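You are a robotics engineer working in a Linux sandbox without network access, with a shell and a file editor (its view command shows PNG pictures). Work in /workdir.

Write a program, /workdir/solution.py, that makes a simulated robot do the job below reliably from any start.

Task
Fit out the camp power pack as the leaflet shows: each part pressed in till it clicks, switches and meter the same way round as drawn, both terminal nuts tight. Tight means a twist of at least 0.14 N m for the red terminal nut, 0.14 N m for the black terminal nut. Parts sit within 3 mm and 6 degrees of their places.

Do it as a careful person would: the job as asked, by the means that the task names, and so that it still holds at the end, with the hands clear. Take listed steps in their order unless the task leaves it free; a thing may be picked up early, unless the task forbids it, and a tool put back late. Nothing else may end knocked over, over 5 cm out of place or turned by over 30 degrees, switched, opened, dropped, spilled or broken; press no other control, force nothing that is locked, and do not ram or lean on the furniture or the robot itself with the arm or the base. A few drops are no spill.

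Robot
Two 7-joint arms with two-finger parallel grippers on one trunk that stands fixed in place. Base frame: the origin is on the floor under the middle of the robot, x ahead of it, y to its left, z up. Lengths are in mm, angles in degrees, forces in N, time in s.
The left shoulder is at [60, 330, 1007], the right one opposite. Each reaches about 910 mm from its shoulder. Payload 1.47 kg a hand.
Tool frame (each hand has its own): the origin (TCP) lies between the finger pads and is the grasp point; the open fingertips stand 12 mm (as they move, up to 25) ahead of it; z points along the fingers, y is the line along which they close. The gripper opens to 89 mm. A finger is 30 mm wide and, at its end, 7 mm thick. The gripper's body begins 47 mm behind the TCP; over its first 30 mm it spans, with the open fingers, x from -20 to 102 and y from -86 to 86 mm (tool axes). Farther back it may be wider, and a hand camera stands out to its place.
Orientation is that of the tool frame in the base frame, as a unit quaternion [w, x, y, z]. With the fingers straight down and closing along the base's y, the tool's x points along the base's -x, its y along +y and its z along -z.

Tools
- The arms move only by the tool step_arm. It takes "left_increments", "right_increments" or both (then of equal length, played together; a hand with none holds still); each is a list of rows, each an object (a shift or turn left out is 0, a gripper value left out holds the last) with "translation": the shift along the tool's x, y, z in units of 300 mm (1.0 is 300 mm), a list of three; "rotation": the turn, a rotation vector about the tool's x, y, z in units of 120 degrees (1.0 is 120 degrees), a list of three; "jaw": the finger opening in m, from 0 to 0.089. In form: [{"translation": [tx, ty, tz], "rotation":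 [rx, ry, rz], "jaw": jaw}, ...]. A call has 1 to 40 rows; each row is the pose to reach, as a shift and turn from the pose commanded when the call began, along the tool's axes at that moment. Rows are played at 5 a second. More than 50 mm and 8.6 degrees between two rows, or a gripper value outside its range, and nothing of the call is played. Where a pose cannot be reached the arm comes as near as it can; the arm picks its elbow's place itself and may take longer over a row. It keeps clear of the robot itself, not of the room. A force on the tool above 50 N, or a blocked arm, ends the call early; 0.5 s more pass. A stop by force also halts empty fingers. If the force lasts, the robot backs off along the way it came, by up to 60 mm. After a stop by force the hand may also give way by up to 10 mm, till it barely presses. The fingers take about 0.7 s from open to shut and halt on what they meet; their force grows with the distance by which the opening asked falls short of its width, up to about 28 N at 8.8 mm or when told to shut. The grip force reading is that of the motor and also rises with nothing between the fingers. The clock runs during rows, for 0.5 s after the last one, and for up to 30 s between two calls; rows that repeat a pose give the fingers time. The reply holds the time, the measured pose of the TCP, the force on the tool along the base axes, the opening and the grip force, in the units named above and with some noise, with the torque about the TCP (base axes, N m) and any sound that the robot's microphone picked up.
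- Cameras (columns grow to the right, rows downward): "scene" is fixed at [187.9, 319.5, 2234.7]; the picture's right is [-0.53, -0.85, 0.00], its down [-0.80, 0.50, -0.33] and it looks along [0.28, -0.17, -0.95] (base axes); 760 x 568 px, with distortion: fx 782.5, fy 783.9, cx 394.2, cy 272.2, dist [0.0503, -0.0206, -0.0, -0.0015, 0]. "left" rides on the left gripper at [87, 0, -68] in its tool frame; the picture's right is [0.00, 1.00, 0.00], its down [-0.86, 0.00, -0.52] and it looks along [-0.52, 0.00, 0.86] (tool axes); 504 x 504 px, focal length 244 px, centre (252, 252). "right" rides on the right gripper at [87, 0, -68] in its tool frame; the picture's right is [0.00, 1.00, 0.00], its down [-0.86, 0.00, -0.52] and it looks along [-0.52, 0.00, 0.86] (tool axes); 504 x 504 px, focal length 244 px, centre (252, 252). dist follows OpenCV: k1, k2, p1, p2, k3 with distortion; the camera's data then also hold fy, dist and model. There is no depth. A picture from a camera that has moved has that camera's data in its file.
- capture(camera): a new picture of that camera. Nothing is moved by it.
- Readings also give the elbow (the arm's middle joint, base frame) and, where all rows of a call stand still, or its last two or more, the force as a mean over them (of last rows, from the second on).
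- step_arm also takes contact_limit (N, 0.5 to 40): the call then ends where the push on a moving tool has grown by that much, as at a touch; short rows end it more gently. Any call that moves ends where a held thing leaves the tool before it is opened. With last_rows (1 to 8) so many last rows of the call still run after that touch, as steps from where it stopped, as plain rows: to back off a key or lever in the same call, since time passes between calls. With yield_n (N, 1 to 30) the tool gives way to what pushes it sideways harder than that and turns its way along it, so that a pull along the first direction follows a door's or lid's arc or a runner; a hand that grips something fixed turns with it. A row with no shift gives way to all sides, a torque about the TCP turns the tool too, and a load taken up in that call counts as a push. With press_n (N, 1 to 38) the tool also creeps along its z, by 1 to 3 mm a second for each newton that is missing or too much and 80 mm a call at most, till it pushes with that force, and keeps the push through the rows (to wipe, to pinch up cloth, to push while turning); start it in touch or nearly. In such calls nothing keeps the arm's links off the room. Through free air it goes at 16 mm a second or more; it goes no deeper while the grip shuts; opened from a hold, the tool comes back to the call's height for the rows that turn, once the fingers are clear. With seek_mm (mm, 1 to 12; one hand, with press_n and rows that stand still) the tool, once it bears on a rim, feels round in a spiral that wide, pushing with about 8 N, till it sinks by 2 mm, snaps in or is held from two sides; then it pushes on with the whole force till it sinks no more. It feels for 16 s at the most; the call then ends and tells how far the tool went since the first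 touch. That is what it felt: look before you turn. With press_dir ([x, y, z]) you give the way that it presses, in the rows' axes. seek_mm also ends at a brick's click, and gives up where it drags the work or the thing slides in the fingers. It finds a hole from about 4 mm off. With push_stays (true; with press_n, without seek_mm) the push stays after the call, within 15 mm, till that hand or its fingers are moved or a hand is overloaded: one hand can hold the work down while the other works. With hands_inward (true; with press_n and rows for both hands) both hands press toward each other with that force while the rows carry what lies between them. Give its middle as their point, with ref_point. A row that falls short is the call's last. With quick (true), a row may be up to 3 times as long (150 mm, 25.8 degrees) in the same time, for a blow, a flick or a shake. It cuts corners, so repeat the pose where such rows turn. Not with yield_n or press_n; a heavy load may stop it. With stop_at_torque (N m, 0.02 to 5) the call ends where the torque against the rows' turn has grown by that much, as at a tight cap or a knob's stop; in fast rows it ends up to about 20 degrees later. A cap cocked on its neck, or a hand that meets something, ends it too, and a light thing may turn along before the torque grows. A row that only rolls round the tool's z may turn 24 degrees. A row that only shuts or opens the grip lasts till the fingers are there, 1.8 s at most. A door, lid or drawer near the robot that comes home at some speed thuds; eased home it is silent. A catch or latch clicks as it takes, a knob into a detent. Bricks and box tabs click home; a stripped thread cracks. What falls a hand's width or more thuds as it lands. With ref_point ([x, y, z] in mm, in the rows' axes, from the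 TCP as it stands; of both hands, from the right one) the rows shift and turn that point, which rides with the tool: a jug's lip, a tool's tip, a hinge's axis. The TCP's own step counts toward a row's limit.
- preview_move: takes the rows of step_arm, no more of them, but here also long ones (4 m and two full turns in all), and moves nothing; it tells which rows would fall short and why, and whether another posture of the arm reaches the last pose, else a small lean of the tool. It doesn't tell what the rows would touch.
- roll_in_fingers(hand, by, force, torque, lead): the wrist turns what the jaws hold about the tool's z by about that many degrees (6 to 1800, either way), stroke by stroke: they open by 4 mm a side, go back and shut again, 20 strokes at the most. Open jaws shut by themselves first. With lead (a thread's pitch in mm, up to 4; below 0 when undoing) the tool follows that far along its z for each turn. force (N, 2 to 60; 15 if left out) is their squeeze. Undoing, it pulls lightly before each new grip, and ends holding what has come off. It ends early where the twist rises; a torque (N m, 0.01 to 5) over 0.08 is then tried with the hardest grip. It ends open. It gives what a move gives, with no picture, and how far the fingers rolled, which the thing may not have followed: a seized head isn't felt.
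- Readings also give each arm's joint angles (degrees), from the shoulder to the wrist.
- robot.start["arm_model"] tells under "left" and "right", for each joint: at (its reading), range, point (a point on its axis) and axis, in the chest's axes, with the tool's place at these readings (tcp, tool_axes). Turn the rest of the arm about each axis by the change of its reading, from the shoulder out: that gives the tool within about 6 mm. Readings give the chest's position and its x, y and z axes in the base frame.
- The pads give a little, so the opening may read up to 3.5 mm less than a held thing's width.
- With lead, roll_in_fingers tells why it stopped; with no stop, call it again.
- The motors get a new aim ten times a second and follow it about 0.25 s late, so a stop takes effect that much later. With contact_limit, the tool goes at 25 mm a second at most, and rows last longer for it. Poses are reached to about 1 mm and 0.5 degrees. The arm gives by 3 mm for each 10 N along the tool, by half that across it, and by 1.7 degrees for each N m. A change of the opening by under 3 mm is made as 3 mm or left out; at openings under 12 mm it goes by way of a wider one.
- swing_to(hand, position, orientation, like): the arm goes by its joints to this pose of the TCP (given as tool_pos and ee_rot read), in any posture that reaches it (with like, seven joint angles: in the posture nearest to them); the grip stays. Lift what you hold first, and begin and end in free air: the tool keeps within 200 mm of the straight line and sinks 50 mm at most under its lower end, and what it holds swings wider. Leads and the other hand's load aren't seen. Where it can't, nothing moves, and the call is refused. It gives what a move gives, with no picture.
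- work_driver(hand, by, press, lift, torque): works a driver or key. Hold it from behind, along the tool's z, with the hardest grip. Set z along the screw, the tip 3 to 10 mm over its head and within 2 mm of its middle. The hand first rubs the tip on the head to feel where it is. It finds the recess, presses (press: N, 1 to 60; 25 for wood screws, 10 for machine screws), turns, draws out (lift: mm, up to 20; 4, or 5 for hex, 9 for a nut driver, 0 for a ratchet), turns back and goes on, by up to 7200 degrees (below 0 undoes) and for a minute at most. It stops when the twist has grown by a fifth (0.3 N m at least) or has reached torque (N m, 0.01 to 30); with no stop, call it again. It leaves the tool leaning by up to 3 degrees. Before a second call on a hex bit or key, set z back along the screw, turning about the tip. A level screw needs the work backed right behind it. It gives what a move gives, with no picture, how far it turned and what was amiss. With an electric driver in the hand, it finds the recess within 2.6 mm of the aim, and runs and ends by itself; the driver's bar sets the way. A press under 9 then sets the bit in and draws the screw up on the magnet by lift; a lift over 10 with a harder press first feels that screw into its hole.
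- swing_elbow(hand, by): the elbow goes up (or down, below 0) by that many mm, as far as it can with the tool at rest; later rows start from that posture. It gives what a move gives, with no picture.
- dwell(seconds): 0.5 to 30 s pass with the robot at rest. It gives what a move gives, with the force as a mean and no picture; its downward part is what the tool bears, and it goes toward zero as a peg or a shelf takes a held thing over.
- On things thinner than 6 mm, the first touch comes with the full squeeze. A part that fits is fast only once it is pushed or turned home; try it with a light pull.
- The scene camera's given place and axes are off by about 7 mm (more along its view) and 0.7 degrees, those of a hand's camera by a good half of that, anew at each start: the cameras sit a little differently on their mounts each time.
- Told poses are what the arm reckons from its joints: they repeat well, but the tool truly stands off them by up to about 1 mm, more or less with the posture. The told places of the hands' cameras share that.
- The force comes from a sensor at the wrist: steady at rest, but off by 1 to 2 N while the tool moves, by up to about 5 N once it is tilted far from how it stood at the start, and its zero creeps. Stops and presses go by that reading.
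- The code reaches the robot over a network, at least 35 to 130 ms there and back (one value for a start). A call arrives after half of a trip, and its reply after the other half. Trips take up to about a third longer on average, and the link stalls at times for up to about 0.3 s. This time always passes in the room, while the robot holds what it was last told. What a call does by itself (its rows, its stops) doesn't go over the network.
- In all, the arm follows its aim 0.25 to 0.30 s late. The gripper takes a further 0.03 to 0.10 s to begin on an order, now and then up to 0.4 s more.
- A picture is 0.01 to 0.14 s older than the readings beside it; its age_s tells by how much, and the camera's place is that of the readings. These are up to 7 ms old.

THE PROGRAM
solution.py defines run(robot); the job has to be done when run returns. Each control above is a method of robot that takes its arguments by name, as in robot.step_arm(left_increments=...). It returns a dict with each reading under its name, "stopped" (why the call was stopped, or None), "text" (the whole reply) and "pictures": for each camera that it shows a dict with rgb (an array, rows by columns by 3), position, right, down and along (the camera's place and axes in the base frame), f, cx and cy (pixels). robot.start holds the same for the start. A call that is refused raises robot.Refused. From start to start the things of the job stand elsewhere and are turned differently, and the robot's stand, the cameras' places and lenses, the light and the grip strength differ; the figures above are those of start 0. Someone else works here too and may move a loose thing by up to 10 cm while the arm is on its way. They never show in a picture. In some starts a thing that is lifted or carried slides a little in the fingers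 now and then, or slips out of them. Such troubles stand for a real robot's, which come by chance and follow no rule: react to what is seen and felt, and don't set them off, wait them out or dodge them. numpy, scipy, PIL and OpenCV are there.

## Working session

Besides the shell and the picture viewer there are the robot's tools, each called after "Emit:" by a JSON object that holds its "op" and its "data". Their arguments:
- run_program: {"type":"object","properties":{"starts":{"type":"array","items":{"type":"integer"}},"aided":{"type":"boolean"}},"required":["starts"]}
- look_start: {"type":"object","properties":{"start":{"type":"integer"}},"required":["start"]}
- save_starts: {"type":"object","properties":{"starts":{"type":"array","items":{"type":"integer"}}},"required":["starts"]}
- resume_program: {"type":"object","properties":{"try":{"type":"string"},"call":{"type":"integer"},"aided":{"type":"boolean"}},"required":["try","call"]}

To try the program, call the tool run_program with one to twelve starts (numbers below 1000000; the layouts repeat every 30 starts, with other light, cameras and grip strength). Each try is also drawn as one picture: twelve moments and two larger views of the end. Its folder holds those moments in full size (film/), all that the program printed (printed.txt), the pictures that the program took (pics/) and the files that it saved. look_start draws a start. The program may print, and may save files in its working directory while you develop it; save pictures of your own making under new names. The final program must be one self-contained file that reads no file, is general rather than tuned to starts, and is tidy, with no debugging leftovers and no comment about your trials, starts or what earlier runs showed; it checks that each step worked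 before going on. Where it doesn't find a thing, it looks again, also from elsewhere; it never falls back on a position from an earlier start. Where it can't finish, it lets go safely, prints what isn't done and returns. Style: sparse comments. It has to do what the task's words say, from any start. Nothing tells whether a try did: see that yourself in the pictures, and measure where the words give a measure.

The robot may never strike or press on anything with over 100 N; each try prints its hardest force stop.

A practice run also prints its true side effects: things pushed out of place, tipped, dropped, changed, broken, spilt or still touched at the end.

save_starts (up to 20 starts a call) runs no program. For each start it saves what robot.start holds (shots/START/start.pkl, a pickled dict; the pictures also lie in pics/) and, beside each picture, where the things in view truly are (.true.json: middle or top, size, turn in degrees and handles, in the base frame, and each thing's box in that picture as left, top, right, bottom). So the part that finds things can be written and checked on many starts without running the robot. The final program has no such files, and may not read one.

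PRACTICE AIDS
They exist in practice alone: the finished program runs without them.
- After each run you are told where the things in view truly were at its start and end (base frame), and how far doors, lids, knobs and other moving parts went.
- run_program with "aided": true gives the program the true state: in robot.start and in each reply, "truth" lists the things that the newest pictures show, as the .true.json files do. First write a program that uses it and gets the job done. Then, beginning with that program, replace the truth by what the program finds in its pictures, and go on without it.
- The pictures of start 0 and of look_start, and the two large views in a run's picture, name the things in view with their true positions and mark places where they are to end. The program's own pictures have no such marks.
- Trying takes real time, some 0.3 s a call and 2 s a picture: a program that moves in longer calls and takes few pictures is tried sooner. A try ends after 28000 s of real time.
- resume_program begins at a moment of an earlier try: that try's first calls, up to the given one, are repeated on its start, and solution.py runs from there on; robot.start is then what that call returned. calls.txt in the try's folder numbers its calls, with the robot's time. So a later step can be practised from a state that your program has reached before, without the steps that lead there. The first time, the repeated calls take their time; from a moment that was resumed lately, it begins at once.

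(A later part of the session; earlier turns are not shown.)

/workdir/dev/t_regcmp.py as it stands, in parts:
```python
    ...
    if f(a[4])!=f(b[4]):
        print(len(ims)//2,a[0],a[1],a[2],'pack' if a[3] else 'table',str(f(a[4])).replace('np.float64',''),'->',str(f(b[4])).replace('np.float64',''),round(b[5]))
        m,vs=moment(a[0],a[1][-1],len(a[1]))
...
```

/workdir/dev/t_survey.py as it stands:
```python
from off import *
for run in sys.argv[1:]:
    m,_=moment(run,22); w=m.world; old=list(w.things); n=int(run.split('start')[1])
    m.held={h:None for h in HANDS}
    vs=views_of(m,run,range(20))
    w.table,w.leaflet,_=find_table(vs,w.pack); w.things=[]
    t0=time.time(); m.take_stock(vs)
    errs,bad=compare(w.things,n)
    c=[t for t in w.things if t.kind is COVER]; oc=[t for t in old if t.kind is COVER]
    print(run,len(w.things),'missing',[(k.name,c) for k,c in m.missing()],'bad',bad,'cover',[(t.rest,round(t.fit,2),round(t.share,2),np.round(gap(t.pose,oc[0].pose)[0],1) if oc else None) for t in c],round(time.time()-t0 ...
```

```bash
cd /workdir/src; cat k_hands.py l_fit.py m_job.py
```

```text
# ---------------------------------------------------------------- taking, passing and laying down

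class Handler(Watcher):
    """Takes things from the table, passes them between the hands and lays them down."""

    def __init__(self, robot):
        super().__init__(robot)
        self.zero = {h: self.force(h) for h in HANDS}

    def load(self, hand):
        return self.force(hand) - self.zero[hand]

    def bear(self, hand, force):
        """Moves the arm's aim so that the tool pushes straight down with a force."""
        step = self.arms[hand].give(self.joints(hand)) @ (self.load(hand) * (0.7, 0.7, 1) - force * EZ)
        tool = self.tool(hand)
        goal = pose(rotvec(np.radians(step[3:])) @ tool[:3, :3], tool[:3, 3] + step[:3])
        self.check(hand, self.play(hand, [blend(tool, goal, 0.5), goal], hold=1))

    def unload(self, hand, limit=3.5):
        for _ in range(3):
            if np.linalg.norm(self.load(hand)) > limit:
                self.bear(hand, 0.0)

    def feel(self, hand, goal, limit=4.0):
        """Moves gently toward a pose; True if the tool touched something on the way."""
        reply = self.line(hand, goal, 25, contact_limit=limit)
        self.check(hand, reply)
        return bool(reply["stopped"])

    def lower(self, hand, depth):
        return self.feel(hand, shift(z=-depth) @ self.tool(hand))

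    def rise(self, hand, height):
        self.check(hand, self.line(hand, shift(z=height) @ self.tool(hand), 100))

    def pull_out(self, hand):
        """Draws the hand and what it holds straight up; False if that is fast."""
        self.unload(hand)
        fast = self.feel(hand, shift(z=35) @ self.tool(hand), 12.0)
        self.unload(hand)
        return not fast

    def open_to(self, hand, opening):
        change = abs(self.opening(hand) - opening)
        if 1.2 < change < 3.5:
            self.jaws(hand, opening + 8)
        if change > 1.2:
            self.jaws(hand, opening)

    def grip(self, hand, thing, grasp, slack=0.0):
        """Comes in along the fingers and shuts them; returns where the thing then sits in them."""
        goal, self.zero[hand] = thing.pose @ grasp.pose, self.force(hand)
        opening, snug, fault = self.opening(hand), grasp.snug and not slack, None
        self.go(hand, goal @ shift(z=-45), 100)
        if self.feel(hand, goal, 5.0) and gap(self.tool(hand), goal)[0] > 2.5 + slack:
            fault = "met something on their way to"
        else:
            miss = (inv(self.tool(hand)) @ goal)[:3, 3] * (1, 0, 1)
            self.jaws(hand, grasp.width - 12 if snug else 0)
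            if (grasp.width - 3.5 if snug else 5) < self.opening(hand) < grasp.width + 3.5 + slack:
                return shift(*miss) @ inv(grasp.pose)
            self.jaws(hand, opening)
        if self.now[hand + "_gripper_force"] > 8:  # something is wedged between the fingers
            self.jaws(hand, self.opening(hand) + 10)
        self.line(hand, goal @ shift(z=-STAND_OFF), 100)
        self.balked[hand].append(goal)
        raise Trouble(f"the fingers {fault or 'did not close as expected on'} the {thing}")

    def let_go(self, hand, play):
        """Opens the fingers; returns the thing, with the pose that it is left in."""
        hold, self.held[hand] = self.held[hand], None
        hold.thing.pose = self.tool(hand) @ hold.pose
        self.jaws(hand, hold.width + play)
        return hold.thing

    def close_in(self, kind, colour):
        """Brings a hand before the thing that is to be taken next, until a picture bears out the plan."""
        stay, looked, searched = None, False, False
        for _ in range(8):
            things = self.candidates(kind, colour)
            plan = self.plan(things, stay)
            if isinstance(plan, Slide) or not np.isfinite(plan.cost):
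                if looked and plan.thing:
                    return plan
                if looked and (searched or not self.missing()):
                    raise Trouble(f"there is no way to take the {colour} {kind.name}")
                if looked:
                    self.search(*self.missing()[-1])
                    searched = True
                    continue
                thing = plan.thing or things[0]
                self.look_at(thing.middle, 190, 160, thing)
                stay, looked = None, True
                continue
            hand, thing, before = plan.hand, plan.thing, plan.pose
            self.park(other(hand))
            self.open_to(hand, plan.opening)
            self.travel(hand, before @ shift(z=-STAND_OFF), plan.q)
            label = str(thing)
            if thing not in self.review([self.picture(hand)], thing.middle, target=thing) or str(thing) != label:
                if thing in self.world.things and thing not in self.look_at(thing.middle, 190, 130, thing):
                    self.forget(thing)
                elif thing in self.world.things and str(thing) == label and np.all(np.array(gap(plan.pose, before)) < (3, 5)):
                    self.park(other(hand))
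                    self.travel(hand, plan.pose @ shift(z=-STAND_OFF), plan.q)
                    return plan
                stay = None
                continue
            change = np.array(gap(plan.pose, before))
            if stay and np.all(change < (1, 2)) or np.all(change < (8, 10)) and np.isfinite(
                    self.rate(hand, [plan.pose], plan.opening, margin=-0.5)[1][0]):
                return plan
            stay = hand
        raise Trouble(f"the {colour} {kind.name} is not where it seemed to be")

    def fetch(self, kind, colour):
        """Lifts a part, moving it or others about first where that is needed; returns the hand."""
        for _ in range(9):
            plan = self.close_in(kind, colour)
            if self.world.on_pack(plan.thing.middle):
                self.known = {}
            if isinstance(plan, Slide):
                self.slide(plan)
                continue
            self.take(plan)
            if plan.target is None:
                return plan.hand
            self.lay_down(plan.hand, plan.target)
        raise Trouble(f"the {colour} {kind.name} cannot be brought within reach")

    def slide(self, plan):
        hand, thing, start, origin = plan.hand, plan.thing, plan.start, plan.thing.middle
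        if plan.means == "stick":
            self.stick_hand = hand
            try:
                self.fetch(COVER, "clear")
            finally:
                self.stick_hand = None
        else:
            self.jaws(hand, 0)
        self.park(other(hand))
        self.travel(hand, shift(z=35) @ start)
        self.zero[hand] = self.force(hand)
        landed = self.lower(hand, 52) and self.tool(hand)[2, 3] < start[2, 3] + 5
        if landed:
            self.play(hand, [shift(z=-2.0 if plan.means == "drag" else 2.2) @ self.tool(hand)], hold=1)
            before = self.tool(hand)[:3, 3]
            self.feel(hand, shift(*plan.move) @ self.tool(hand), 10.0)
            gone = (self.tool(hand)[:3, 3] - before) @ unit(plan.move) - 9 * (plan.means != "drag")
            thing.pose = shift(*(max(gone, 0) * unit(plan.move))) @ thing.pose
            if plan.means != "drag":
                self.line(hand, shift(*(-6 * unit(plan.move))) @ self.tool(hand))
        self.rise(hand, 50)
        if self.held[hand]:
            self.set_aside(hand)
        if thing not in self.look_at(thing.middle, 220, 160, thing):
            self.forget(thing)
        if np.linalg.norm(thing.middle - origin) < 15:
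            self.balked[hand].append(start)

    def take(self, plan):
        hand, thing, on_pack = plan.hand, plan.thing, self.world.on_pack(plan.thing.middle)
        in_hand = self.grip(hand, thing, plan.grasp, 9.0 * self.world.in_doubt(thing))
        self.world.things.remove(thing)
        self.held[hand] = Hold(thing, in_hand, plan.grasp.width if plan.grasp.snug and not on_pack else self.opening(hand),
                               thing.kind.rests[thing.rest])
        if on_pack and not self.pull_out(hand):
            self.balked[hand].append(plan.pose)
            raise Trouble(f"the {thing} does not come off the pack")
        self.rise(hand, 10 if on_pack else 45)

    def lay_down(self, hand, target):
        """Sets what a hand holds on the table at a pose, and looks how it lies."""
        hold = self.held[hand]
        self.travel(hand, shift(z=50) @ target @ inv(hold.pose))
        view = self.picture(hand)
        self.check(hand, self.now)
        self.review([view], target[:3, 3])
        self.has_slid(hand, view)
        self.locate(hand, view)
        if clearance(moved(hold.thing.kind.shape.blocks, target[None]), self.world.obstacles(floor=TABLE - 100))[0] < 6:
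            raise Trouble("the spot on the table is taken")
        self.zero[hand] = self.force(hand)
        self.lower(hand, 68)
        thing = self.let_go(hand, PLAY[0])
        thing.pose = pose(target[:3, :3], (*thing.pose[:2, 3], target[2, 3]))
        self.world.things.append(thing)
        self.go(hand, self.tool(hand) @ shift(z=-STAND_OFF), 100)
        self.review([self.picture(hand)], thing.middle, target=thing)

    def set_aside(self, hand):
        """Lays down what a hand holds, wherever there is room."""
        hold = self.held[hand]
        hold.thing.pose = self.tool(hand) @ hold.pose
        spots, cost = self.free_spots(hold.thing)
        cost = cost + self.far_from(hand, spots) + self.far_from(other(hand), spots) / 3
        R = tool_axes(0) @ hold.pose[:3, :3]
        P = hold.thing.kind.shape.points @ R.T
        for rest, lift in itertools.product((hold.rest, pose(R, -np.r_[P.mean(0)[:2], P[:, 2].min()])), (0, 5, 15)):
            poses, total = self.berths(hold.thing, rest, spots, cost)
            total = total + self.rate(hand, shift(z=lift) @ poses @ inv(hold.pose), hold.width + PLAY[0])[1]
            if np.isfinite(total).any():
                return self.lay_down(hand, poses[np.argmin(total)])
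        raise Trouble(f"there is no room for the {hold.thing}")

    def hand_over(self, giver):
        """Passes a part that is held by its foot to the other hand, which takes it by its head."""
        taker, hold = other(giver), self.held[giver]
        thing, last = hold.thing, None
        for _ in range(4):
            cost, grasp, X, q = self.passing(giver, thing.kind, inv(hold.pose), hold.width, last is not None)
            if not np.isfinite(cost):
                raise Trouble(f"there is no way to hand over the {thing}")
            stand_off = X @ grasp.pose @ shift(z=-STAND_OFF)
            if last is not None and np.all(np.array(gap(stand_off, last)) < (6, 7)):
                break
            if q is not None:
                self.park(taker)
                self.travel(giver, X @ inv(hold.pose), q[giver])
            self.open_to(taker, grasp.width + 12)
            self.travel(taker, stand_off, q and q[taker])
            own, view = self.picture(giver), self.picture(taker)
            self.check(giver, self.now)
            self.has_slid(giver, own)
            self.locate(giver, own)
            self.locate(giver, view, sigma=(1.3, 1.3, 1.3, 0.5, 0.5, 0.5))
            if thing.kind is SWITCH:
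                self.read_switch(giver, view)
            last = stand_off
        else:
            raise Trouble(f"the {thing} does not stay put in the fingers")
        thing.pose = self.tool(giver) @ hold.pose
        self.held[taker] = Hold(thing, self.grip(taker, thing, grasp), grasp.width, pose())
        self.let_go(giver, 8)
        self.go(giver, self.tool(giver) @ shift(z=-STAND_OFF), 100)
        self.check(taker, self.now)

    def read_switch(self, hand, view):
        """Tells from a switch's face which way round it is, and its colour."""
        hold = self.held[hand]
        T = self.tool(hand) @ hold.pose
        patch = np.array([(x, y, 29.5) for x in np.linspace(-3, 3, 5) for y in np.linspace(-3, 3, 9)])
        ends = [view.read(view.project(apply(T, patch + (0, y, 0)))[None])[0] for y in (7.5, -7.5, 0)]
        white = [np.sort(rgb.min(1) / rgb.max(1))[-12:].mean() for rgb in ends[:2]]
        if abs(white[0] - white[1]) < 0.12:
            raise Trouble("the switch's mark is not to be seen")
        if white[1] > white[0]:
            hold.pose = hold.pose @ pose(rot(EZ, 180))
            hold.rest = hold.rest @ pose(rot(EZ, 180))
        like = likeness(ends[2][None])
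        colour = max(by_kind(STOCK)[SWITCH], key=lambda name: like[name].mean())
        if colour != hold.thing.colour and like[colour].mean() > 0.3:
            hold.thing.colour = colour
            raise Trouble(f"this is the {colour} switch")


# ---------------------------------------------------------------- fitting

PITCH, TIGHT = 1.25, 0.25
GENTLE, FIRM, HARD = (6, 8), (12, 15, 19, 22, 25, 28, 28), (12, 20, 26, 31, 35, 39, 42, 44, 44)


class Fitter(Handler):
    """Presses parts in and screws nuts on."""

    def hover(self, hand):
        """Brings the held part just over its place; returns its pose when fitted, and the nut's stroke."""
        hold, world = self.held[hand], self.world
        kind = hold.thing.kind
        for _ in range(3):
            for short in (0, 3, 7):
                q, cost, strokes = (a[0] for a in self.seating(hand, kind, [inv(hold.pose)], [hold.width], short))
                if np.isfinite(cost.min()):
                    break
            else:
                raise Trouble(f"the {hold.thing} cannot be fitted the way it is held")
            seats = self.site @ shift(z=-kind.sink) @ symmetries(kind)
            above = shift(z=kind.sink + mouth(kind) + 14) @ seats @ inv(hold.pose)
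            way = np.argmin(cost + self.detour(hand, world.pack @ above) / 3)
            self.travel(hand, world.pack @ above[way], q[way])
            view = self.picture(hand)
            self.check(hand, self.now)
            pack, fit = self.sight_pack(view, world.pack)
            if fit < 0.3 or gap(pack, world.pack)[0] > 4:
                self.find_pack_again()
                continue
            if self.has_slid(hand, view):
                raise Trouble(f"the {hold.thing} slid in the fingers")
            before = hold.pose
            self.locate(hand, view, "face")
            if kind in (USB, METER) and not self.read_marks(hand, view):
                raise Trouble(f"the marks on the {hold.thing} are not to be seen")
            if np.all(np.array(gap(before, hold.pose)) < (3, 4)):
                self.go(hand, pack @ shift(z=kind.sink + mouth(kind) + 5) @ seats[way] @ inv(hold.pose), 40)
                self.zero[hand] = self.force(hand)
                return pack @ seats[way], strokes[way]
        raise Trouble(f"the {hold.thing} could not be lined up with its place")

    def find_pack_again(self):
        """Looks at the pack from above with a free hand, in case it has been moved."""
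        world = self.world
        hand = self.onlooker(world.pack[:3, 3])
        view = self.look(hand, world.pack[:3, 3], 400, heading(world.pack[:3, 3] - self.arms[hand].shoulder) + SIDES)
        self.park(hand)
        found = [self.sight_pack(view, T) for T in (world.pack, find_pack([view])[0])] if view else []
        pack, fit = max(found, key=lambda f: f[1], default=(None, 0.0))
        if fit < 0.3:
            raise Trouble("the pack is not to be seen")
        for thing in world.things:
            if thing.fitted:
                thing.pose = pack @ inv(world.pack) @ thing.pose
        world.pack, self.known = pack, {}

    def height(self, hand, seat):
        """How far the held part stands over its seat."""
        return (self.tool(hand) @ self.held[hand].pose - seat)[2, 3]

    def press(self, hand, forces, depth):
        """Pushes down ever harder, till it clicks or the tool has sunk by `depth`; returns the force borne."""
        floor, borne = self.tool(hand)[2, 3] - depth, 0.0
        if self.load(hand)[2] < 3.5:
            self.lower(hand, depth)
        for force in forces:
            if self.clicked or self.tool(hand)[2, 3] < floor + 0.5:
                break
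            self.bear(hand, force)
            borne = self.load(hand)[2]
            if not self.clicked and borne < 0.4 * force:
                self.unload(hand)
                self.lower(hand, max(1.0, self.tool(hand)[2, 3] - floor))
        return borne

    def seek(self, hand):
        """Feels round for the hole; True if the tool sank."""
        self.unload(hand)
        before, down = self.tool(hand), -self.tool(hand)[2, :3]
        self.check(hand, self.play(hand, [before] * 5, press_n=9, seek_mm=5, press_dir=down.tolist()))
        self.unload(hand)
        return (before - self.tool(hand))[2, 3] > 1.8

    def wriggle(self, hand, seat):
        """Rocks the held part about on its place under a light push, so that a far end drops in."""
        self.unload(hand)
        tool, moves = self.tool(hand), ((2, 0, 0), (-2, 0, 0), (0, 1.2, 0), (0, -1.2, 0), (0, 0, 1), (0, 0, -1), (0, 0, 0))
        poses = [seat @ pose(rot(EZ, turn), (x, y, 0)) @ inv(seat) @ tool for x, y, turn in moves for _ in range(4)]
        self.check(hand, self.play(hand, poses, press_n=8, press_dir=(-tool[2, :3]).tolist()))
        self.unload(hand)

    def fit(self, hand):
        """Fits the held part and makes sure of it."""
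        self.park(other(hand))
        hold, thing = self.held[hand], self.held[hand].thing
        seat, stroke = self.hover(hand)
        self.clicked = False
        went_in = self.screw_on(hand, seat, stroke) if thing.kind is NUT else self.press_in(hand, seat)
        if not went_in and thing.kind is COVER and self.height(hand, seat) > 12:
            hold.pose, hold.rest = hold.pose @ OVERTURNED, COVER.rests[2]
        if not went_in and self.pull_out(hand):
            raise Trouble(f"the {thing} does not go into its place")
        self.secure(hand, seat, went_in)

    def secure(self, hand, seat, tight, fast=False):
        """Lets go of a part that stands in its place, and sees that it is home."""
        self.unload(hand)
        thing = self.let_go(hand, 9)
        thing.pose = seat
        self.fallen.append((thing, seat[:3, 3]))
        self.rise(hand, 50)
        if thing.kind is NUT:
            home = tight and self.sits_low(hand, thing)
        else:
            home = self.clicked or self.push_home(hand, thing) or fast and self.sits_low(hand, thing)
        if not home:
            raise Trouble(f"the {thing} is not home")
        self.fallen.pop()
        thing.fitted = True
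        self.world.things.append(thing)

    def square_up(self, hand, seat):
        """Turns a round part that stands in its hole the way it is drawn."""
        self.unload(hand)
        self.read_marks(hand, self.picture(hand))
        T = self.tool(hand) @ self.held[hand].pose
        turn = wrap(heading(seat[:3, 0]) - heading(T[:3, 0]))
        if 1 < abs(turn) < 20:
            self.check(hand, self.line(hand, T @ pose(rot(EZ, turn)) @ inv(self.held[hand].pose), hold=1))

    def press_in(self, hand, seat):
        """Presses the held part in, feeling for the hole where it bears on a rim; True if it went in."""
        kind, stuck = self.held[hand].thing.kind, False
        rim = kind.sink + mouth(kind) - 1.5
        for attempt in range(6):
            self.press(hand, GENTLE, self.height(hand, seat) + 2.5)
            firmly = stuck or self.height(hand, seat) < 8.5
            if firmly and not self.clicked:
                if kind in (USB, METER):
                    self.square_up(hand, seat)
                self.press(hand, FIRM, self.height(hand, seat) + 2.5)
            if self.clicked:
                break
            if kind is COVER and attempt == 0:
                self.wriggle(hand, seat)
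                continue
            stuck = self.height(hand, seat) < 3 or not self.seek(hand)
            if stuck and (firmly or self.height(hand, seat) > rim):
                break
        return self.clicked or self.height(hand, seat) < min(rim, 10.5)

    def push_home(self, hand, thing):
        """Presses on a part that stands in its place with the shut fingertips; True if it clicks."""
        R = self.tool(hand)[:3, :3]
        top = apply(thing.pose, (0, 0, thing.kind.shape.hi[2]))
        self.jaws(hand, 0)
        self.go(hand, pose(R, top - lowest(hand_blocks(0.0)[:2], R) + 16 * EZ), 60)
        self.zero[hand] = self.force(hand)
        self.press(hand, HARD, 28)
        self.unload(hand)
        self.rise(hand, 40)
        return self.clicked

    def retake(self, thing):
        """Grips a part that stands in its place and lays it aside; if it is fast, finishes it off and returns True."""
        kind = thing.kind
        hand = min(HANDS, key=lambda h: self.head_costs(h, kind).min())
        grasp = head_grasps(kind)[np.argmin(self.head_costs(hand, kind))]
        for spread in (18, 12, 6, 0):
            q, cost, strokes = (a[0] for a in self.seating(hand, kind, [grasp.pose], [grasp.width + spread]))
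            if np.isfinite(cost.min()):
                break
        way = np.argmin(cost)
        thing.pose = seat = self.world.pack @ self.site @ shift(z=-kind.sink) @ symmetries(kind)[way]
        self.park(other(hand))
        self.park(hand)
        self.open_to(hand, grasp.width + spread + 10)
        self.travel(hand, seat @ grasp.pose @ shift(z=-STAND_OFF), q[way])
        in_hand = self.grip(hand, thing, Grasp(grasp.pose, grasp.width, 0.0, False), 9.0)
        self.held[hand], self.clicked = Hold(thing, in_hand, self.opening(hand), pose()), False
        if self.pull_out(hand):
            self.set_aside(hand)
            return False
        self.secure(hand, seat, kind is NUT and self.tighten(hand, seat, strokes[way]), fast=True)
        return True

    def sits_low(self, hand, thing):
        """False if a picture shows that a part stands proud of its place."""
        view, shape, screens = self.picture(hand), thing.kind.shape, self.screens()

        def outlines(T):
            return [Outline(view, shape, T, thing.colour, ground="face", screens=screens)]

        poses = [refine(outlines, shape, shift(z=z) @ thing.pose, (0.3, 0.3, 2, 0.5, 0.5, 2), (3, 2, 1.5)) for z in (0, 3, 6)]
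        fit, proud = max((support(outlines(T)), (T - thing.pose)[2, 3]) for T in poses)
        return fit < 0.4 or proud < 3.5

    def twist(self, hand, axis):
        """The torque on the tool about an upright axis."""
        lever = (self.tool(hand)[:3, 3] - axis) / 1000
        return self.now[hand + "_wrist_torque"][2] + np.cross(lever, self.load(hand))[2]

    def screw_on(self, hand, seat, stroke):
        """Sets the held nut on its stud and tightens it; True once it is tight."""
        self.press(hand, (4, 5, 5), self.height(hand, seat) - 3)
        if self.height(hand, seat) > 9.5:
            self.seek(hand)
            self.press(hand, (4, 4), 6)
        return 3.5 < self.height(hand, seat) < 9.5 and self.tighten(hand, seat, stroke)

    def tighten(self, hand, seat, stroke):
        """Turns the held nut stroke by stroke; True once it is tight."""
        hold, start, above = self.held[hand], self.tool(hand), max(self.height(hand, seat), 0)
        axis = (start @ hold.pose)[:3, 3]

        def about(degrees):
            return shift(*axis) @ pose(rot(EZ, degrees)) @ shift(*-axis)

        def arc(T, first, last, step=8):
            return [about(a) @ T for a in np.linspace(first, last, int(np.ceil(abs(last - first) / step)) + 1)[1:]]

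        total, stopped, free = 0.0, False, 0.0
        while total < 3600:
            self.bear(hand, 3.0)
            if stopped:
                for _ in range(int(min(stroke, 60) // 3)):
                    self.check(hand, self.play(hand, arc(self.tool(hand), 0, -3), hold=2))
                    if self.twist(hand, axis) - free > TIGHT:
                        return True
                stopped = self.twist(hand, axis) - free > 0.1
                if self.twist(hand, axis) - free > 0.17:
                    return True
            else:
                reply = self.play(hand, arc(self.tool(hand), 0, -stroke), stop_at_torque=0.12)
                self.check(hand, reply)
                stopped = bool(reply["stopped"])
            turned = (heading(start[:3, 1]) - heading(self.tool(hand)[:3, 1]) + 20) % 360 - 20
            total += max(turned, 20)
            self.unload(hand, 5.0)
            self.jaws(hand, hold.width + 9)
            back = arc(shift(z=-min(above, total / 360 * PITCH)) @ start, -max(turned, 1), 0, 15)
            self.play(hand, back, hold=1, quick=True)
            self.zero[hand] = self.force(hand)
            free = self.twist(hand, axis)
            self.jaws(hand, hold.width - 12)
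        return False


# ---------------------------------------------------------------- the job

class Job(Fitter):
    """Works through the leaflet's steps."""

    def step(self, kind, colour, x, y):
        """Fits one part, taking up the work again after mishaps."""
        self.aim_at(x, y)
        for _ in range(10):
            try:
                if not self.gather(kind):
                    self.bring(kind, colour)
                return
            except Lost:
                raise
            except Exception as trouble:
                print(f"{colour} {kind.name}: {trouble}")
                self.known = {}
                self.recover()
        raise Trouble(f"the {colour} {kind.name} could not be fitted")

    def gather(self, kind):
        """Looks for what has slipped: on the pack, in its place and on the table; True if it ends up fitted."""
        world = self.world
        while self.fallen:
            thing, spot = self.fallen.pop()
            self.mislaid.append((thing.kind, thing.colour))
            nearest = apply(world.pack, np.clip(apply(inv(world.pack), spot), (-110, -50, 0), (110, 50, 0)))
            if np.linalg.norm((nearest - spot)[:2]) < 130:
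                self.find_pack_again()
                self.look_at(nearest, 240, 200)
            place = (world.pack @ self.site)[:2, 3]
            there = [t for t in world.loose() if t.kind is kind
                     and np.linalg.norm(t.middle[:2] - place) < (20 if world.in_doubt(t) else 6 * t.upright)]
            world.things = [t for t in world.things if t not in there]
            if not there and self.mislaid[-1] in self.missing():
                self.look_at(spot * (1, 1, 0), 300, 240)
            in_place = thing.kind is kind and (there or np.linalg.norm(spot[:2] - place) < 40)
            if in_place and self.mislaid[-1] in self.missing() and self.retake(thing):
                return True
        while self.mislaid:
            self.search(*self.mislaid.pop())
        return False

    def bring(self, kind, colour):
        if any(self.held.values()):
            raise Trouble("a hand is not free")
        if kind is COVER:
            self.free_key()
        hand = self.fetch(kind, colour)
        if self.held[hand].rest[2, 2] < 0.9:
            self.hand_over(hand)
            hand = other(hand)
        self.fit(hand)

    def free_key(self):
        """Moves the key out now if that takes the cover, which will not be at hand later."""
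        for _ in range(3):
            key = self.candidates(KEY, "red")[0]
            plan = None if self.any_picks(key) else self.slide_plan(key)
            if not (isinstance(plan, Slide) and plan.means == "stick"):
                return
            self.slide(plan)

    def recover(self):
        """Frees the hands and lays down what they hold."""
        for hand in sorted(HANDS, key=lambda h: bool(self.held[h])):
            for _ in range(3):
                try:
                    self.draw_back(hand)
                    if self.held[hand]:
                        self.set_aside(hand)
                    self.park(hand)
                    break
                except Exception as trouble:
                    print(f"{hand} hand: {trouble}")

    def draw_back(self, hand):
        self.unload(hand, 8.0)
        if self.room(hand, [self.tool(hand)], None, self.world.obstacles())[0] < 25 and not self.pull_out(hand):
            spot = self.tool(hand)[:3, 3]
            if self.held[hand] and self.world.on_pack(spot):
                self.fallen.append((self.let_go(hand, 9), spot))
                self.rise(hand, 50)

    def finish(self):
        """Takes the hands clear; what cannot be set aside is put down where it is."""
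        self.recover()
        for hand in HANDS:
            with contextlib.suppress(Trouble):
                if self.held[hand]:
                    self.lower(hand, self.tool(hand)[2, 3] - TABLE)
                    self.let_go(hand, 14)
                    self.rise(hand, 120)


def run(robot):
    job, done = Job(robot), 0
    try:
        job.survey()
        for step in STEPS:
            job.step(*step)
            done += 1
    except Trouble as trouble:
        print(f"Stopped: {trouble}.")
    job.finish()
    if done < len(STEPS):
        print("Not fitted: " + ", ".join(f"{colour} {kind.name}" for kind, colour, _, _ in STEPS[done:]))
    else:
        print("All parts are fitted.")
```

View /tmp/s.png

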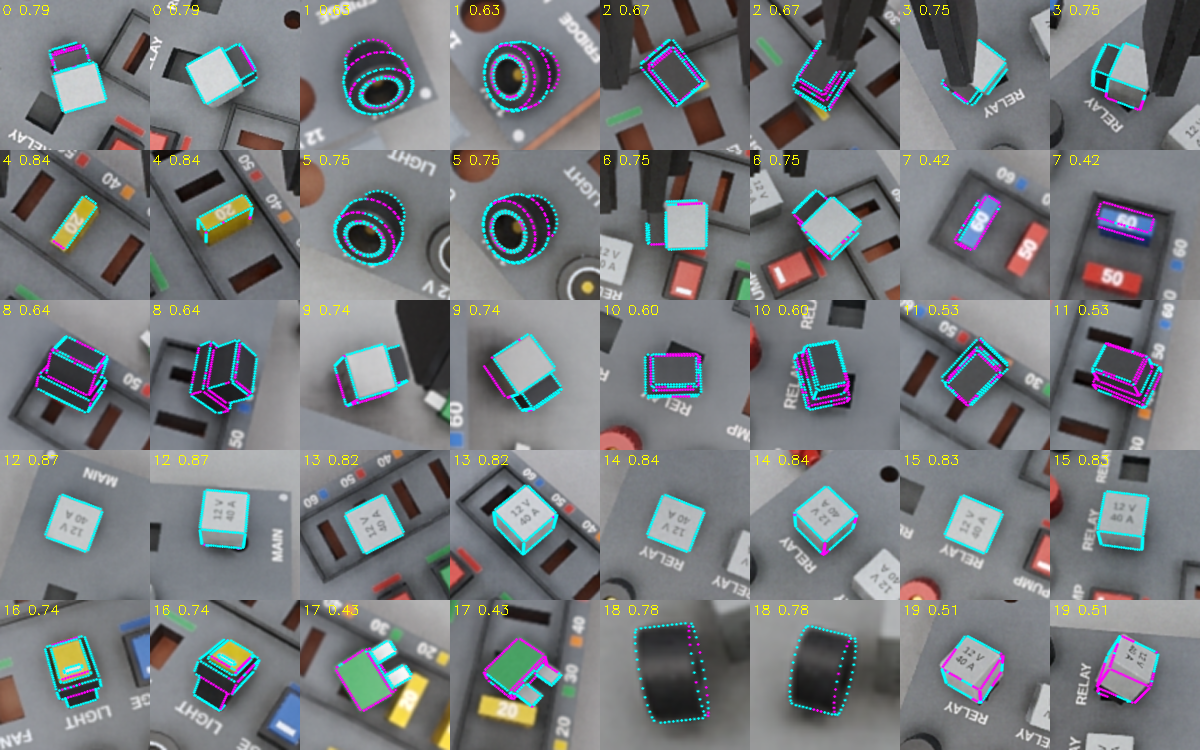

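```bash
cd /workdir/dev; export OMP_NUM_THREADS=1 OPENBLAS_NUM_THREADS=1; 
(python t_survey.py 032_start60 032_start61 032_start62 032_start63 032_start64 030_start37 030_start40 030_start41 030_start42 030_start43 > /tmp/a.txt &
python t_survey.py 032_start65 032_start66 032_start67 032_start68 032_start69 030_start44 030_start45 030_start46 029_start51 029_start53 029_start54 029_start55 > /tmp/b.txt; wait); cat /tmp/a.txt /tmp/b.txt | sed 's/np.float64//g'
```

```text
032_start60 22 missing [] bad [] cover [(0, 0.33, (0.83), (0.0))] 26
032_start61 22 missing [] bad [] cover [(0, 0.42, (0.83), (2.8))] 27
032_start62 22 missing [] bad [] cover [(0, 0.59, (0.81), (0.0))] 27
032_start63 22 missing [] bad [] cover [(0, 0.34, (0.8), (0.0))] 27
032_start64 22 missing [] bad [] cover [(0, 0.53, (0.82), (0.0))] 26
030_start37 22 missing [] bad [] cover [(0, 0.5, (0.81), (0.0))] 34
030_start40 22 missing [] bad [] cover [(0, 0.48, (0.81), (0.2))] 28
030_start41 22 missing [] bad [] cover [(0, 0.45, (0.84), (0.0))] 35
030_start42 22 missing [] bad [] cover [(0, 0.46, (0.8), (0.0))] 47
030_start43 22 missing [] bad [] cover [(0, 0.53, (0.83), (0.0))] 27
032_start65 22 missing [] bad [] cover [(0, 0.5, (0.83), (0.1))] 27
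032_start66 22 missing [] bad [] cover [(0, 0.57, (0.82), (0.1))] 31
032_start67 22 missing [] bad [] cover [(0, 0.5, (0.79), (0.0))] 40
032_start68 22 missing [] bad [] cover [(0, 0.51, (0.82), (0.0))] 27
032_start69 23 missing [] bad [] cover [(0, 0.54, (0.86), (0.0))] 37
030_start44 22 missing [] bad [] cover [(0, 0.56, (0.86), (0.2))] 27
030_start45 22 missing [] bad [] cover [(0, 0.57, (0.8), (0.2))] 28
030_start46 22 missing [] bad [] cover [(0, 0.56, (0.86), (2.2))] 29
029_start51 22 missing [] bad [] cover [(0, 0.63, (0.85), (0.1))] 29
029_start53 22 missing [] bad [] cover [(0, 0.36, (0.81), (5.6))] 35
029_start54 22 missing [] bad [] cover [(0, 0.44, (0.86), (0.1))] 26
029_start55 23 missing [] bad [] cover [(0, 0.27, (0.83), (0.6))] 27
```

```bash
cd /workdir/src; cat i_plan.py
```

```text
# ---------------------------------------------------------------- planning

STAND_OFF = 75.0
PLAY = (14.0, 7.0)

# The cover, held near one end, serves as a stick to push things out from behind the pack.
STICK = Grasp(pose(tool_axes(180, 46), (70, 0, 14)) @ shift(z=-tip(42)), 42.0, 1.0)


def mouth(kind):
    """Height of a part's origin over the face where it first meets its place."""
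    return {NUT: 17.0, COVER: 17.0}.get(kind, 0.0)


class Planner(Mover):
    """Chooses hands, grasps and the way from the table to a place on the pack."""

    def __init__(self, robot):
        super().__init__(robot)
        self.site, self.known, self.stick_hand = None, {}, None

    def aim_at(self, x, y):
        self.site, self.known, self.balked = shift(x, y), {}, {hand: [] for hand in HANDS}

    def remembered(self, key, work):
            self.known[key] = work()

    def rate(self, hand, poses, openings, skip=None, margin=0.0, back=STAND_OFF):
        """Costs of tool poses that are come at along the fingers, and the postures that far back."""
        arm, poses = self.arms[hand], np.asarray(poses)
        q, cost = np.zeros((len(poses), 7)), np.full(len(poses), np.inf)
        k = np.flatnonzero(np.linalg.norm(poses[:, :3, 3] - 200 * poses[:, :3, 2] - arm.shoulder, axis=1) < 780)
        q[k], cost[k] = arm.solve(poses[k])
        k = np.flatnonzero(np.isfinite(cost))
        if len(k):
            links = arm.links(q[k])
            q[k], strain = arm.solve(poses[k] @ shift(z=-back), q[k])
            openings = np.broadcast_to(openings, len(poses))[k]
            hands = moved(np.array([hand_blocks(round(o, 1), back) for o in openings]), poses[k])
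            tips = clearance(hands[:, :4], self.world.obstacles(skip, TABLE - 20), 15 + margin) - margin - 1
            rest = clearance(np.concatenate([hands[:, 4:], links], 1), self.world.obstacles(skip), 30 + margin) - margin - 3
            cost[k] = np.where((tips > 0) & (rest > 0), np.maximum(cost[k], strain) + 2 * np.exp(-np.abs(tips) / 2.5)
                               + 2 * np.exp(-np.abs(rest) / 6), np.inf)
        for T in self.balked[hand]:
            alike = np.einsum("nij,ij->n", poses[:, :3, :3], T[:3, :3]) > 2.9
            cost += (0.7 + 2.3 * alike) * (np.linalg.norm(poses[:, :2, 3] - T[:2, 3], axis=1) < 70)
        return q, cost

    def detour(self, hand, poses):
        """A cost for leaving the hand's present pose."""
        return np.array([min(3.0, d / 25 + a / 15) for d, a in (gap(self.tool(hand), T) for T in poses)])

    def seating(self, hand, kind, grasps, widths, short=0.0):
        """Postures, costs and strokes for fitting a part held in each of these ways, each way round."""
        seats = self.world.pack @ self.site @ shift(z=short - kind.sink) @ symmetries(kind)
        poses = np.array([seats @ G for G in grasps]).reshape(-1, 4, 4)
        q, cost = self.rate(hand, poses, np.repeat(widths, len(seats)) + 9, back=kind.sink + mouth(kind) + 15)
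        q, cost = q.reshape(len(grasps), -1, 7), cost.reshape(len(grasps), -1)
        strokes = self.strokes(q, cost) if kind is NUT else np.full(cost.shape, np.inf)
        return q, cost + np.where(strokes >= 45, 150 / np.maximum(strokes, 1), np.inf), strokes

    @staticmethod
    def strokes(q, cost):
        """How far the hand can turn clockwise from each way round."""
        free = (cost < cost.min(1, keepdims=True) + 2.0)
        free = free & np.roll(free, 1, 1) & (np.abs(q - np.roll(q, 1, 1)).max(2) < 30)
        return 15 * np.cumprod([np.roll(free, k, 1) for k in range(16)], 0).sum(0)

    def head_costs(self, hand, kind):
        """The cost of fitting a part with each head grasp."""
        grasps = head_grasps(kind)
        return self.remembered((hand, kind), lambda: [g.cost for g in grasps] + self.seating(
            hand, kind, [g.pose for g in grasps], [g.width for g in grasps])[1].min(1))

    def station(self, kind, grasps, openings):
        """Where a part passes best between hands at these poses in its frame: cost, pose, postures."""
        a, b = (grasps[h][:3, 2] for h in HANDS)
        if not 30 < angle(a, b) < 165:
            return np.inf, None, None
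        frame = np.column_stack([unit(np.cross(b - a, -a - b)), unit(b - a), unit(-a - b)]).T
        spots, drop = self.remembered("stations", self.stations)
        turns = [rot(EZ, yaw) @ rot(EY, pitch) @ frame for yaw in (0, 30, -30) for pitch in (0, -20)]
        X = np.array([pose(R, spot + 80 * (kind is COVER) * EZ) for spot in spots for R in turns])
        cost, q = np.repeat(drop, len(turns)), {}
        if kind is COVER:
            cost[clearance(moved(kind.shape.blocks, X), self.world.obstacles(None, OVER_ALL)) < 25] = np.inf
        for hand in HANDS:
            k = np.flatnonzero(np.isfinite(cost))
            q[hand] = np.zeros((len(X), 7))
            q[hand][k], more = self.rate(hand, X[k] @ grasps[hand], openings[hand], margin=22)
            cost[k] += more
        for k in np.argsort(cost)[:10]:
            if np.isfinite(cost[k]):
                arms = {h: self.arms[h].links(q[h][k][None]) for h in HANDS}
                if clearance(arms["left"], arms["right"][0])[0] > 40:
                    return cost[k], X[k], {h: q[h][k] for h in HANDS}
        return np.inf, None, None

    def stations(self):
        """Spots for a handover, and a cost for the fall that a part could take from each."""
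        spots = np.array(list(itertools.product(range(300, 620, 75), range(-280, 281, 80), (835, 885, 940))), float)
        spots = spots[(self.world.within(spots) > 70) & (clearance(
            np.array([[block(p - 30, p + 30)] for p in spots]), self.world.obstacles()) > 22)]
        over_pack = np.all(np.abs(apply(inv(self.world.pack), spots)[:, :2]) < (190, 130), axis=1)
        cost = (spots[:, 2] - 835) / 120 + 0.6 * over_pack + np.abs(spots[:, 1]) / 600
        order = np.argsort(cost)
        order = np.r_[order[~over_pack[order]][:24], order[over_pack[order]][:8]]
        return spots[order], cost[order]

    def passing(self, giver, kind, grasp, width, stay=False):
        """The best way to hand over a part held at `grasp`: cost, the taker's grasp, pose, postures."""
        taker = other(giver)
        heads = [g.turned(S) for g in head_grasps(kind) for S in symmetries(kind)]
        cost = np.repeat(self.head_costs(taker, kind), kind.turns or 24)
        reaching = moved(np.array([hand_blocks(round(g.width + 12, 1), 40.0) for g in heads]),
                         np.array([g.pose for g in heads]))
        apart = clearance(reaching, moved(hand_blocks(round(width + 8, 1), 40.0), grasp), 15.0)
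        cost = np.where(apart > 0.3, cost + 3 * np.exp(-np.abs(apart) / 3), np.inf)
        if stay:
            X = self.tool(giver) @ inv(grasp)
            poses = np.array([X @ g.pose for g in heads])
            here = cost + self.detour(taker, poses @ shift(z=-STAND_OFF))
            k = np.argmin(here)
            if here[k] < cost.min() + 2.5 and np.isfinite(self.arms[taker].solve(poses[k], self.joints(taker))[1][0]):
                return here[k], heads[k], X, None
        best = (np.inf, None, None, None)
        for k in np.argsort(cost)[:5]:
            if cost[k] + 2 < best[0]:
                more, X, q = self.station(kind, {giver: grasp, taker: heads[k].pose},
                                          {giver: width + 8, taker: heads[k].width + 12})
                if cost[k] + more < best[0]:
                    best = (cost[k] + more, heads[k], X, q)
        return best

    def leads(self, hand, thing, every_way=True):
        """Grasps of a resting part that lead on to its place, each with a function for the cost of the rest."""
        kind = thing.kind
        if self.stick_hand:
            return [(STICK.turned(S), lambda: 1.0) for S in symmetries(kind) if hand == self.stick_hand]
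        if thing.upright:
            return [(g.turned(S), lambda cost=cost: cost) for g, cost in zip(head_grasps(kind), self.head_costs(hand, kind))
                    for S in symmetries(kind)[:None if every_way else 1] if np.isfinite(cost)]
        if not np.isfinite(self.head_costs(other(hand), kind).min()):
            return []
        return [(g, lambda g=g: g.cost + self.remembered((hand, g), lambda: self.passing(hand, kind, g.pose, g.width)[0]) / 2)
                for g in table_grasps(kind, thing.rest, True)]

    def picks(self, hand, thing, grasps, stay):
        """For each grasp: the cost of taking the thing so, the opening to come with and the posture."""
        poses = np.array([thing.pose @ g.pose for g in grasps])
        widths = np.array([g.width for g in grasps])
        q, cost = self.rate(hand, np.repeat(poses, 2, 0), (widths[:, None] + PLAY).ravel())
        narrow = cost.reshape(-1, 2).argmin(1)
        k = 2 * np.arange(len(grasps)) + narrow
        eyes = (poses @ shift(z=-STAND_OFF) @ LENS)[:, :3, 3]
        slant = np.degrees(np.arccos(unit(eyes - thing.middle)[:, 2]))
        blind = first_hit(moved(PACK.blocks[:1], self.world.pack), thing.middle, eyes - thing.middle) < 1
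        cost = cost[k] + ramp(slant, 35, 70) * 1.5 + 1.5 * blind
        if stay:
            cost = cost + (self.detour(hand, poses @ shift(z=-STAND_OFF)) if hand == stay else 3.0)
        return cost, widths + np.array(PLAY)[narrow], q[k]

    def direct_plan(self, thing, stay=None):
        """The best pick from which a part goes on to its place without being put down."""
        options = []
        for hand in () if self.world.in_doubt(thing) else HANDS:
            leads = self.leads(hand, thing)
            if leads:
                costs, openings, q = self.picks(hand, thing, [g for g, _ in leads], stay)
                options += [(Plan(cost, thing, hand, g, opening, posture), then)
                            for cost, (g, then), opening, posture in zip(costs, leads, openings, q) if np.isfinite(cost)]
        best = Plan(np.inf)
        for plan, then in sorted(options, key=lambda option: option[0].cost + option[0].grasp.cost):
            if plan.cost + plan.grasp.cost + 1.5 * (not thing.upright) < best.cost:
                plan.cost += then()
                best = min(best, plan, key=by_cost)
        return best

    def any_picks(self, thing, stay=None):
        """For each hand, its best few ways to lift a thing at all."""
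        loose = loose_grasps(thing.kind, thing.rest)
        found = {hand: [] for hand in HANDS}
        for grasps in [table_grasps(thing.kind, thing.rest, False)] + [loose[k:k + 500] for k in range(0, len(loose), 500)]:
            best = min([p.cost for plans in found.values() for p in plans], default=np.inf)
            for hand in HANDS if grasps and min(g.cost for g in grasps) + 1.5 < best else ():
                found[hand] += [Plan(cost + g.cost, thing, hand, g, opening, q)
                                for g, cost, opening, q in zip(grasps, *self.picks(hand, thing, grasps, stay)) if cost < np.inf]
        return {hand: sorted(plans, key=by_cost)[:6] for hand, plans in found.items() if plans}

    def far_from(self, hand, spots):
        """A cost for working at spots far from a shoulder, or right under it."""
        reach = np.linalg.norm((spots - self.arms[hand].shoulder)[:, :2], axis=1)
        return 3 * ramp(reach, 620, 790) + 9 * ramp(reach, 760, 850) + 3 * ramp(reach, 320, 200)

    def free_spots(self, thing):
        """Spots on the table with room for a thing, and a cost for each."""
        spots = apply(self.world.pack, square((0, -158, 0), 20, 32.0).reshape(-1, 3)) * (1, 1, 0) + TABLE * EZ
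        inside = self.world.within(spots)
        spots, inside = spots[inside > 40], inside[inside > 40]
        room = clearance(np.array([[block(p + (-20, -20, 2), p + (20, 20, 30))] for p in spots]),
                         self.world.obstacles(thing, TABLE - 100), 100.0)
        wanted = 25 + thing.kind.radius * (1.0 if thing.kind is not COVER else 0.6)
        cost = 2 * ramp(room, wanted, 15) + ramp(inside, 90, 40) + np.linalg.norm(spots - thing.middle, axis=1) / 500
        return spots[room > 15], cost[room > 15]

    def berths(self, thing, rest, spots, cost):
        """Resting poses at the cheapest of some spots, turned every way, and their costs."""
        order = np.argsort(cost)[:16]
        if not len(order):
            return np.zeros((0, 4, 4)), cost
        poses = np.array([pose(rot(EZ, yaw), spots[k]) @ rest for k in order for yaw in range(0, 360, 30)])
        blocks = moved(thing.kind.shape.blocks, poses)
        inside = self.world.within(block_corners(blocks[:, 0]).reshape(-1, 3)).reshape(len(poses), -1).min(1)
        free = (inside > 15) & (clearance(blocks, self.world.obstacles(thing, TABLE - 100)) > 14)
        return poses[free], np.repeat(cost[order], 12)[free]

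    def shift_plan(self, thing, stay=None, aside=None):
        """The best way to put a thing down elsewhere: where it can be taken on from, or away from a spot."""
        starts, upright = self.any_picks(thing, stay), thing.upright
        spots, cost = self.free_spots(thing)
        if not starts:
            return Plan(np.inf)
        onward = {None: []}
        if aside is None:
            cost = cost + 9 * ramp(np.linalg.norm(spots - thing.middle, axis=1), 60, 30) * (not upright)
            for hand in HANDS:
                leads = [(then(), g) for g, then in self.leads(hand, thing, upright and thing.kind.turns) if g.cost < 2.2 or upright]
                onward[hand] = sorted((lead for lead in leads if lead[0] < np.inf), key=lambda lead: lead[0])[:4]
        else:
            cost = cost + 9 * ramp(np.linalg.norm(spots - aside, axis=1), 150, 100)
        best = Plan(np.inf)
        for (hand, plans), (then, leads) in itertools.product(starts.items(), onward.items()):
            if then and not leads:
                continue
            reach = self.far_from(hand, spots) + (self.far_from(then, spots) if then else self.far_from(other(hand), spots) / 4)
            poses, after = self.berths(thing, thing.kind.rests[thing.rest], spots, cost + reach / 2)
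            if not len(poses):
                continue
            if then:
                after = after + np.min([more + self.rate(then, poses @ g.pose, g.width + PLAY[0], thing)[1] for more, g in leads], 0)
            elif aside is None:
                after = after + 14.0
            order = np.argsort(after)[:60]
            for plan in plans:
                if plan.cost + after[order[0]] + 2 < best.cost:
                    total = plan.cost + after[order] + 2 + 0.7 * self.rate(
                        hand, poses[order] @ plan.grasp.pose, plan.grasp.width + PLAY[0], thing)[1]
                    if total.min() < best.cost:
                        best = Plan(total.min(), thing, hand, plan.grasp, plan.opening, plan.q, poses[order[np.argmin(total)]])
        return best

    def clearing_plan(self, thing):
        """The best way to take away a neighbour that keeps the fingers from a thing."""
        best = Plan(np.inf)
        for near in self.world.loose():
            apart = clearance(thing.blocks()[None], near.blocks())[0]
            if near is not thing and near.kind not in (RACK, BLOCK) and apart < 40:
                self.world.things.remove(near)
                freed = [plans[0].cost for plans in self.any_picks(thing).values()]
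                self.world.things.append(near)
                plan = self.shift_plan(near, aside=thing.middle)
                plan.cost += min(freed, default=30.0 + apart) + 4
                best = min(best, plan, key=by_cost)
        return best

    def havens(self, thing):
        """Straight moves that bring a thing to where it can be lifted, each with a cost."""
        world, moves, costs = self.world, [], []
        firm = world.obstacles([t for t in world.loose() if t.kind not in (RACK, BLOCK)], TABLE - 100)
        for turn in range(0, 360, 15):
            steps = np.outer(np.arange(0, 301, 20), world.pack[:3, :3] @ rot(EZ, turn) @ EX)
            blocks = moved(thing.blocks(), [shift(*step) for step in steps])
            room, company = clearance(blocks, firm), clearance(blocks, world.obstacles(thing, TABLE - 100))
            free = np.cumprod((room > min(room[0], 10) - 1) & (world.within(thing.middle + steps) > 45))
            crowded = np.maximum.accumulate(company < min(company[0], 8) - 1)
            chosen = [k for k in range(2, len(steps), 2) if free[k]]
            moves += list(steps[chosen])
            costs += list(chosen * np.array(0.15) + 5 * crowded[chosen])
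        if not moves:
            return []
        sides = heading(thing.pose[:3, 0]) + (np.array([-12, 0, 12]) if thing.kind is COVER else np.arange(0, 180, 30))
        probes = np.array([pose(tool_axes(side + back, lean), (0, 0, 7 + lean / 4)) @ shift(z=-tip(40))
                           for side in sides for back in (0, 180) for lean in (0, 18, 32)])
        spots = np.array([shift(*(thing.middle + move)[:2], TABLE) for move in moves])
        ease = np.min([self.rate(hand, (spots[:, None] @ probes).reshape(-1, 4, 4), 50, thing)[1] for hand in HANDS], 0)
        ease = ease.reshape(len(moves), len(sides), -1).min(2)
        costs = costs + np.minimum(ease, 9).mean(1)
        return [(costs[k], moves[k]) for k in np.argsort(costs) if np.isfinite(ease[k]).sum() >= 2]

    @staticmethod
    def drag_poses(thing, way):
        """Poses in which the shut fingers bear on a thing's flat top, and their costs."""
        P = np.vstack(thing.bodies())
        top = P[P[:, 2] > P[:, 2].max() - 0.3]
        if len(top) < 4 or np.linalg.svd(top - top.mean(0))[1][1] < 5 * np.sqrt(len(top)):
            return np.zeros((0, 4, 4)), np.zeros(0)
        spot = top.mean(0) + 50 * (thing.kind is COVER) * (way @ thing.pose[:3, 0]) * thing.pose[:3, 0]
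        turns = [tool_axes(side, lean) for side in range(0, 360, 30) for lean in (0, 15, 26, 36, 46, -15, -26, -36)]
        poses = np.array([pose(R, spot - lowest(hand_blocks(0.0)[:2], R)) for R in turns])
        return poses, 1.5 * (1 + poses[:, 2, 2])

    @staticmethod
    def push_poses(thing, way, stick):
        """Poses in which a flat side of the shut fingers or of the stick stands behind a thing, and their costs."""
        if stick:
            end = apply(inv(STICK.pose), corners((-95, -21, 0), (-95, 21, 24)))
        else:
            end = corners((-15, -7, tip(0)), (15, 7, tip(0)))
        across, poses, costs = np.cross(EZ, way), [], []
        behind = ((np.vstack(thing.bodies()) - thing.middle) @ way).min()
        tilts = (0, 7, -7, 13, -13, 20, -20) + (30, -30) * (not stick)
        for turn, tilt, room in itertools.product(range(0, 360, 90), tilts, (9, 4)):
            R = rot(way, tilt) @ tool_axes(heading(way) + turn, -44 * stick)
            P = end @ R.T
            spot = thing.middle + way * (behind - room - (P @ way).max()) - across * (P @ across).mean()
            poses.append(pose(R, (*spot[:2], TABLE + 2.5 - P[:, 2].min())))
            costs.append((42 - np.ptp(P @ across)) / 7 + (tilt / 16) ** 2 + 9 - room)
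        return np.array(poses), np.array(costs)

    def stick_cost(self, hand):
        covers = [t for t in self.world.loose() if t.kind is COVER]
        self.stick_hand = hand
        cost = self.plan(covers).cost if covers else np.inf
        self.stick_hand = None
        return cost + 1

    def slide_plan(self, thing):
        """The best way to move a thing that cannot be lifted along the table."""
        best, obstacles = Plan(np.inf), self.world.obstacles(thing, TABLE - 20)
        stick, havens = moved(COVER.shape.blocks, inv(STICK.pose)), self.havens(thing)[:40]
        means = ["drag"] if thing.kind is COVER else ["drag", "push", "stick"]
        for by, hand in itertools.product(means, HANDS):
            base = 12 + (self.stick_cost(hand) if by == "stick" and havens else 0)
            for cost, move in havens:
                if base + cost >= best.cost:
                    break
                starts, total = self.drag_poses(thing, unit(move)) if by == "drag" else self.push_poses(thing, unit(move), by == "stick")
                total, worst = total + base + cost, np.zeros(len(starts))
                for share in (0, 1, 0.5, 0.25, 0.75):
                    k = np.flatnonzero(total + worst < best.cost)
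                    if len(k):
                        poses = shift(*(share * move)) @ starts[k]
                        rated = self.rate(hand, poses, STICK.width * (by == "stick"), thing, back=20)[1]
                        if by == "stick":
                            rated[clearance(moved(stick, poses), obstacles) < 3] = np.inf
                        worst[k] = np.maximum(worst[k], rated)
                total += worst
                if len(total) and total.min() < best.cost:
                    best = Slide(total.min(), thing, hand, by, starts[np.argmin(total)], move)
        return best

    def plan(self, things, stay=None):
        """The next move that brings one of these parts nearer to its place."""
        best = min((self.direct_plan(t, stay) for t in things), key=by_cost)
        if best.cost > 7.5:
            best = min([best] + [self.shift_plan(t, stay) for t in things], key=by_cost)
        if best.cost > 17:
            best = min([best] + [way(t) for t in things for way in (self.clearing_plan, self.slide_plan)], key=by_cost)
        if not np.isfinite(best.cost) and not self.stick_hand:
            near = [t for t in self.world.loose() if t not in things and t.kind not in (RACK, BLOCK, COVER)
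                    and np.linalg.norm(t.middle - things[0].middle) < 130]
            strays = [t for t in self.world.loose() if t not in things and self.world.on_pack(t.middle)]
            best = min([best] + [self.slide_plan(t) for t in near if t not in strays]
                       + [self.shift_plan(t, stay, self.world.pack[:3, 3]) for t in strays], key=by_cost)
        return best


def by_cost(plan):
    return plan.cost


class Plan:
    """A pick; with a target, the thing is only to be put down there."""

    def __init__(self, cost, thing=None, hand=None, grasp=None, opening=None, q=None, target=None):
        self.cost, self.thing, self.hand, self.grasp = cost, thing, hand, grasp
        self.opening, self.q, self.target = opening, q, target

    @property
    def pose(self):
        return self.thing.pose @ self.grasp.pose


class Slide:
    """A move of a thing along the table, by a tool that starts at a pose."""

    def __init__(self, cost, thing, hand, means, start, move):
        self.cost, self.thing, self.hand = cost, thing, hand
        self.means, self.start, self.move = means, start, move
```

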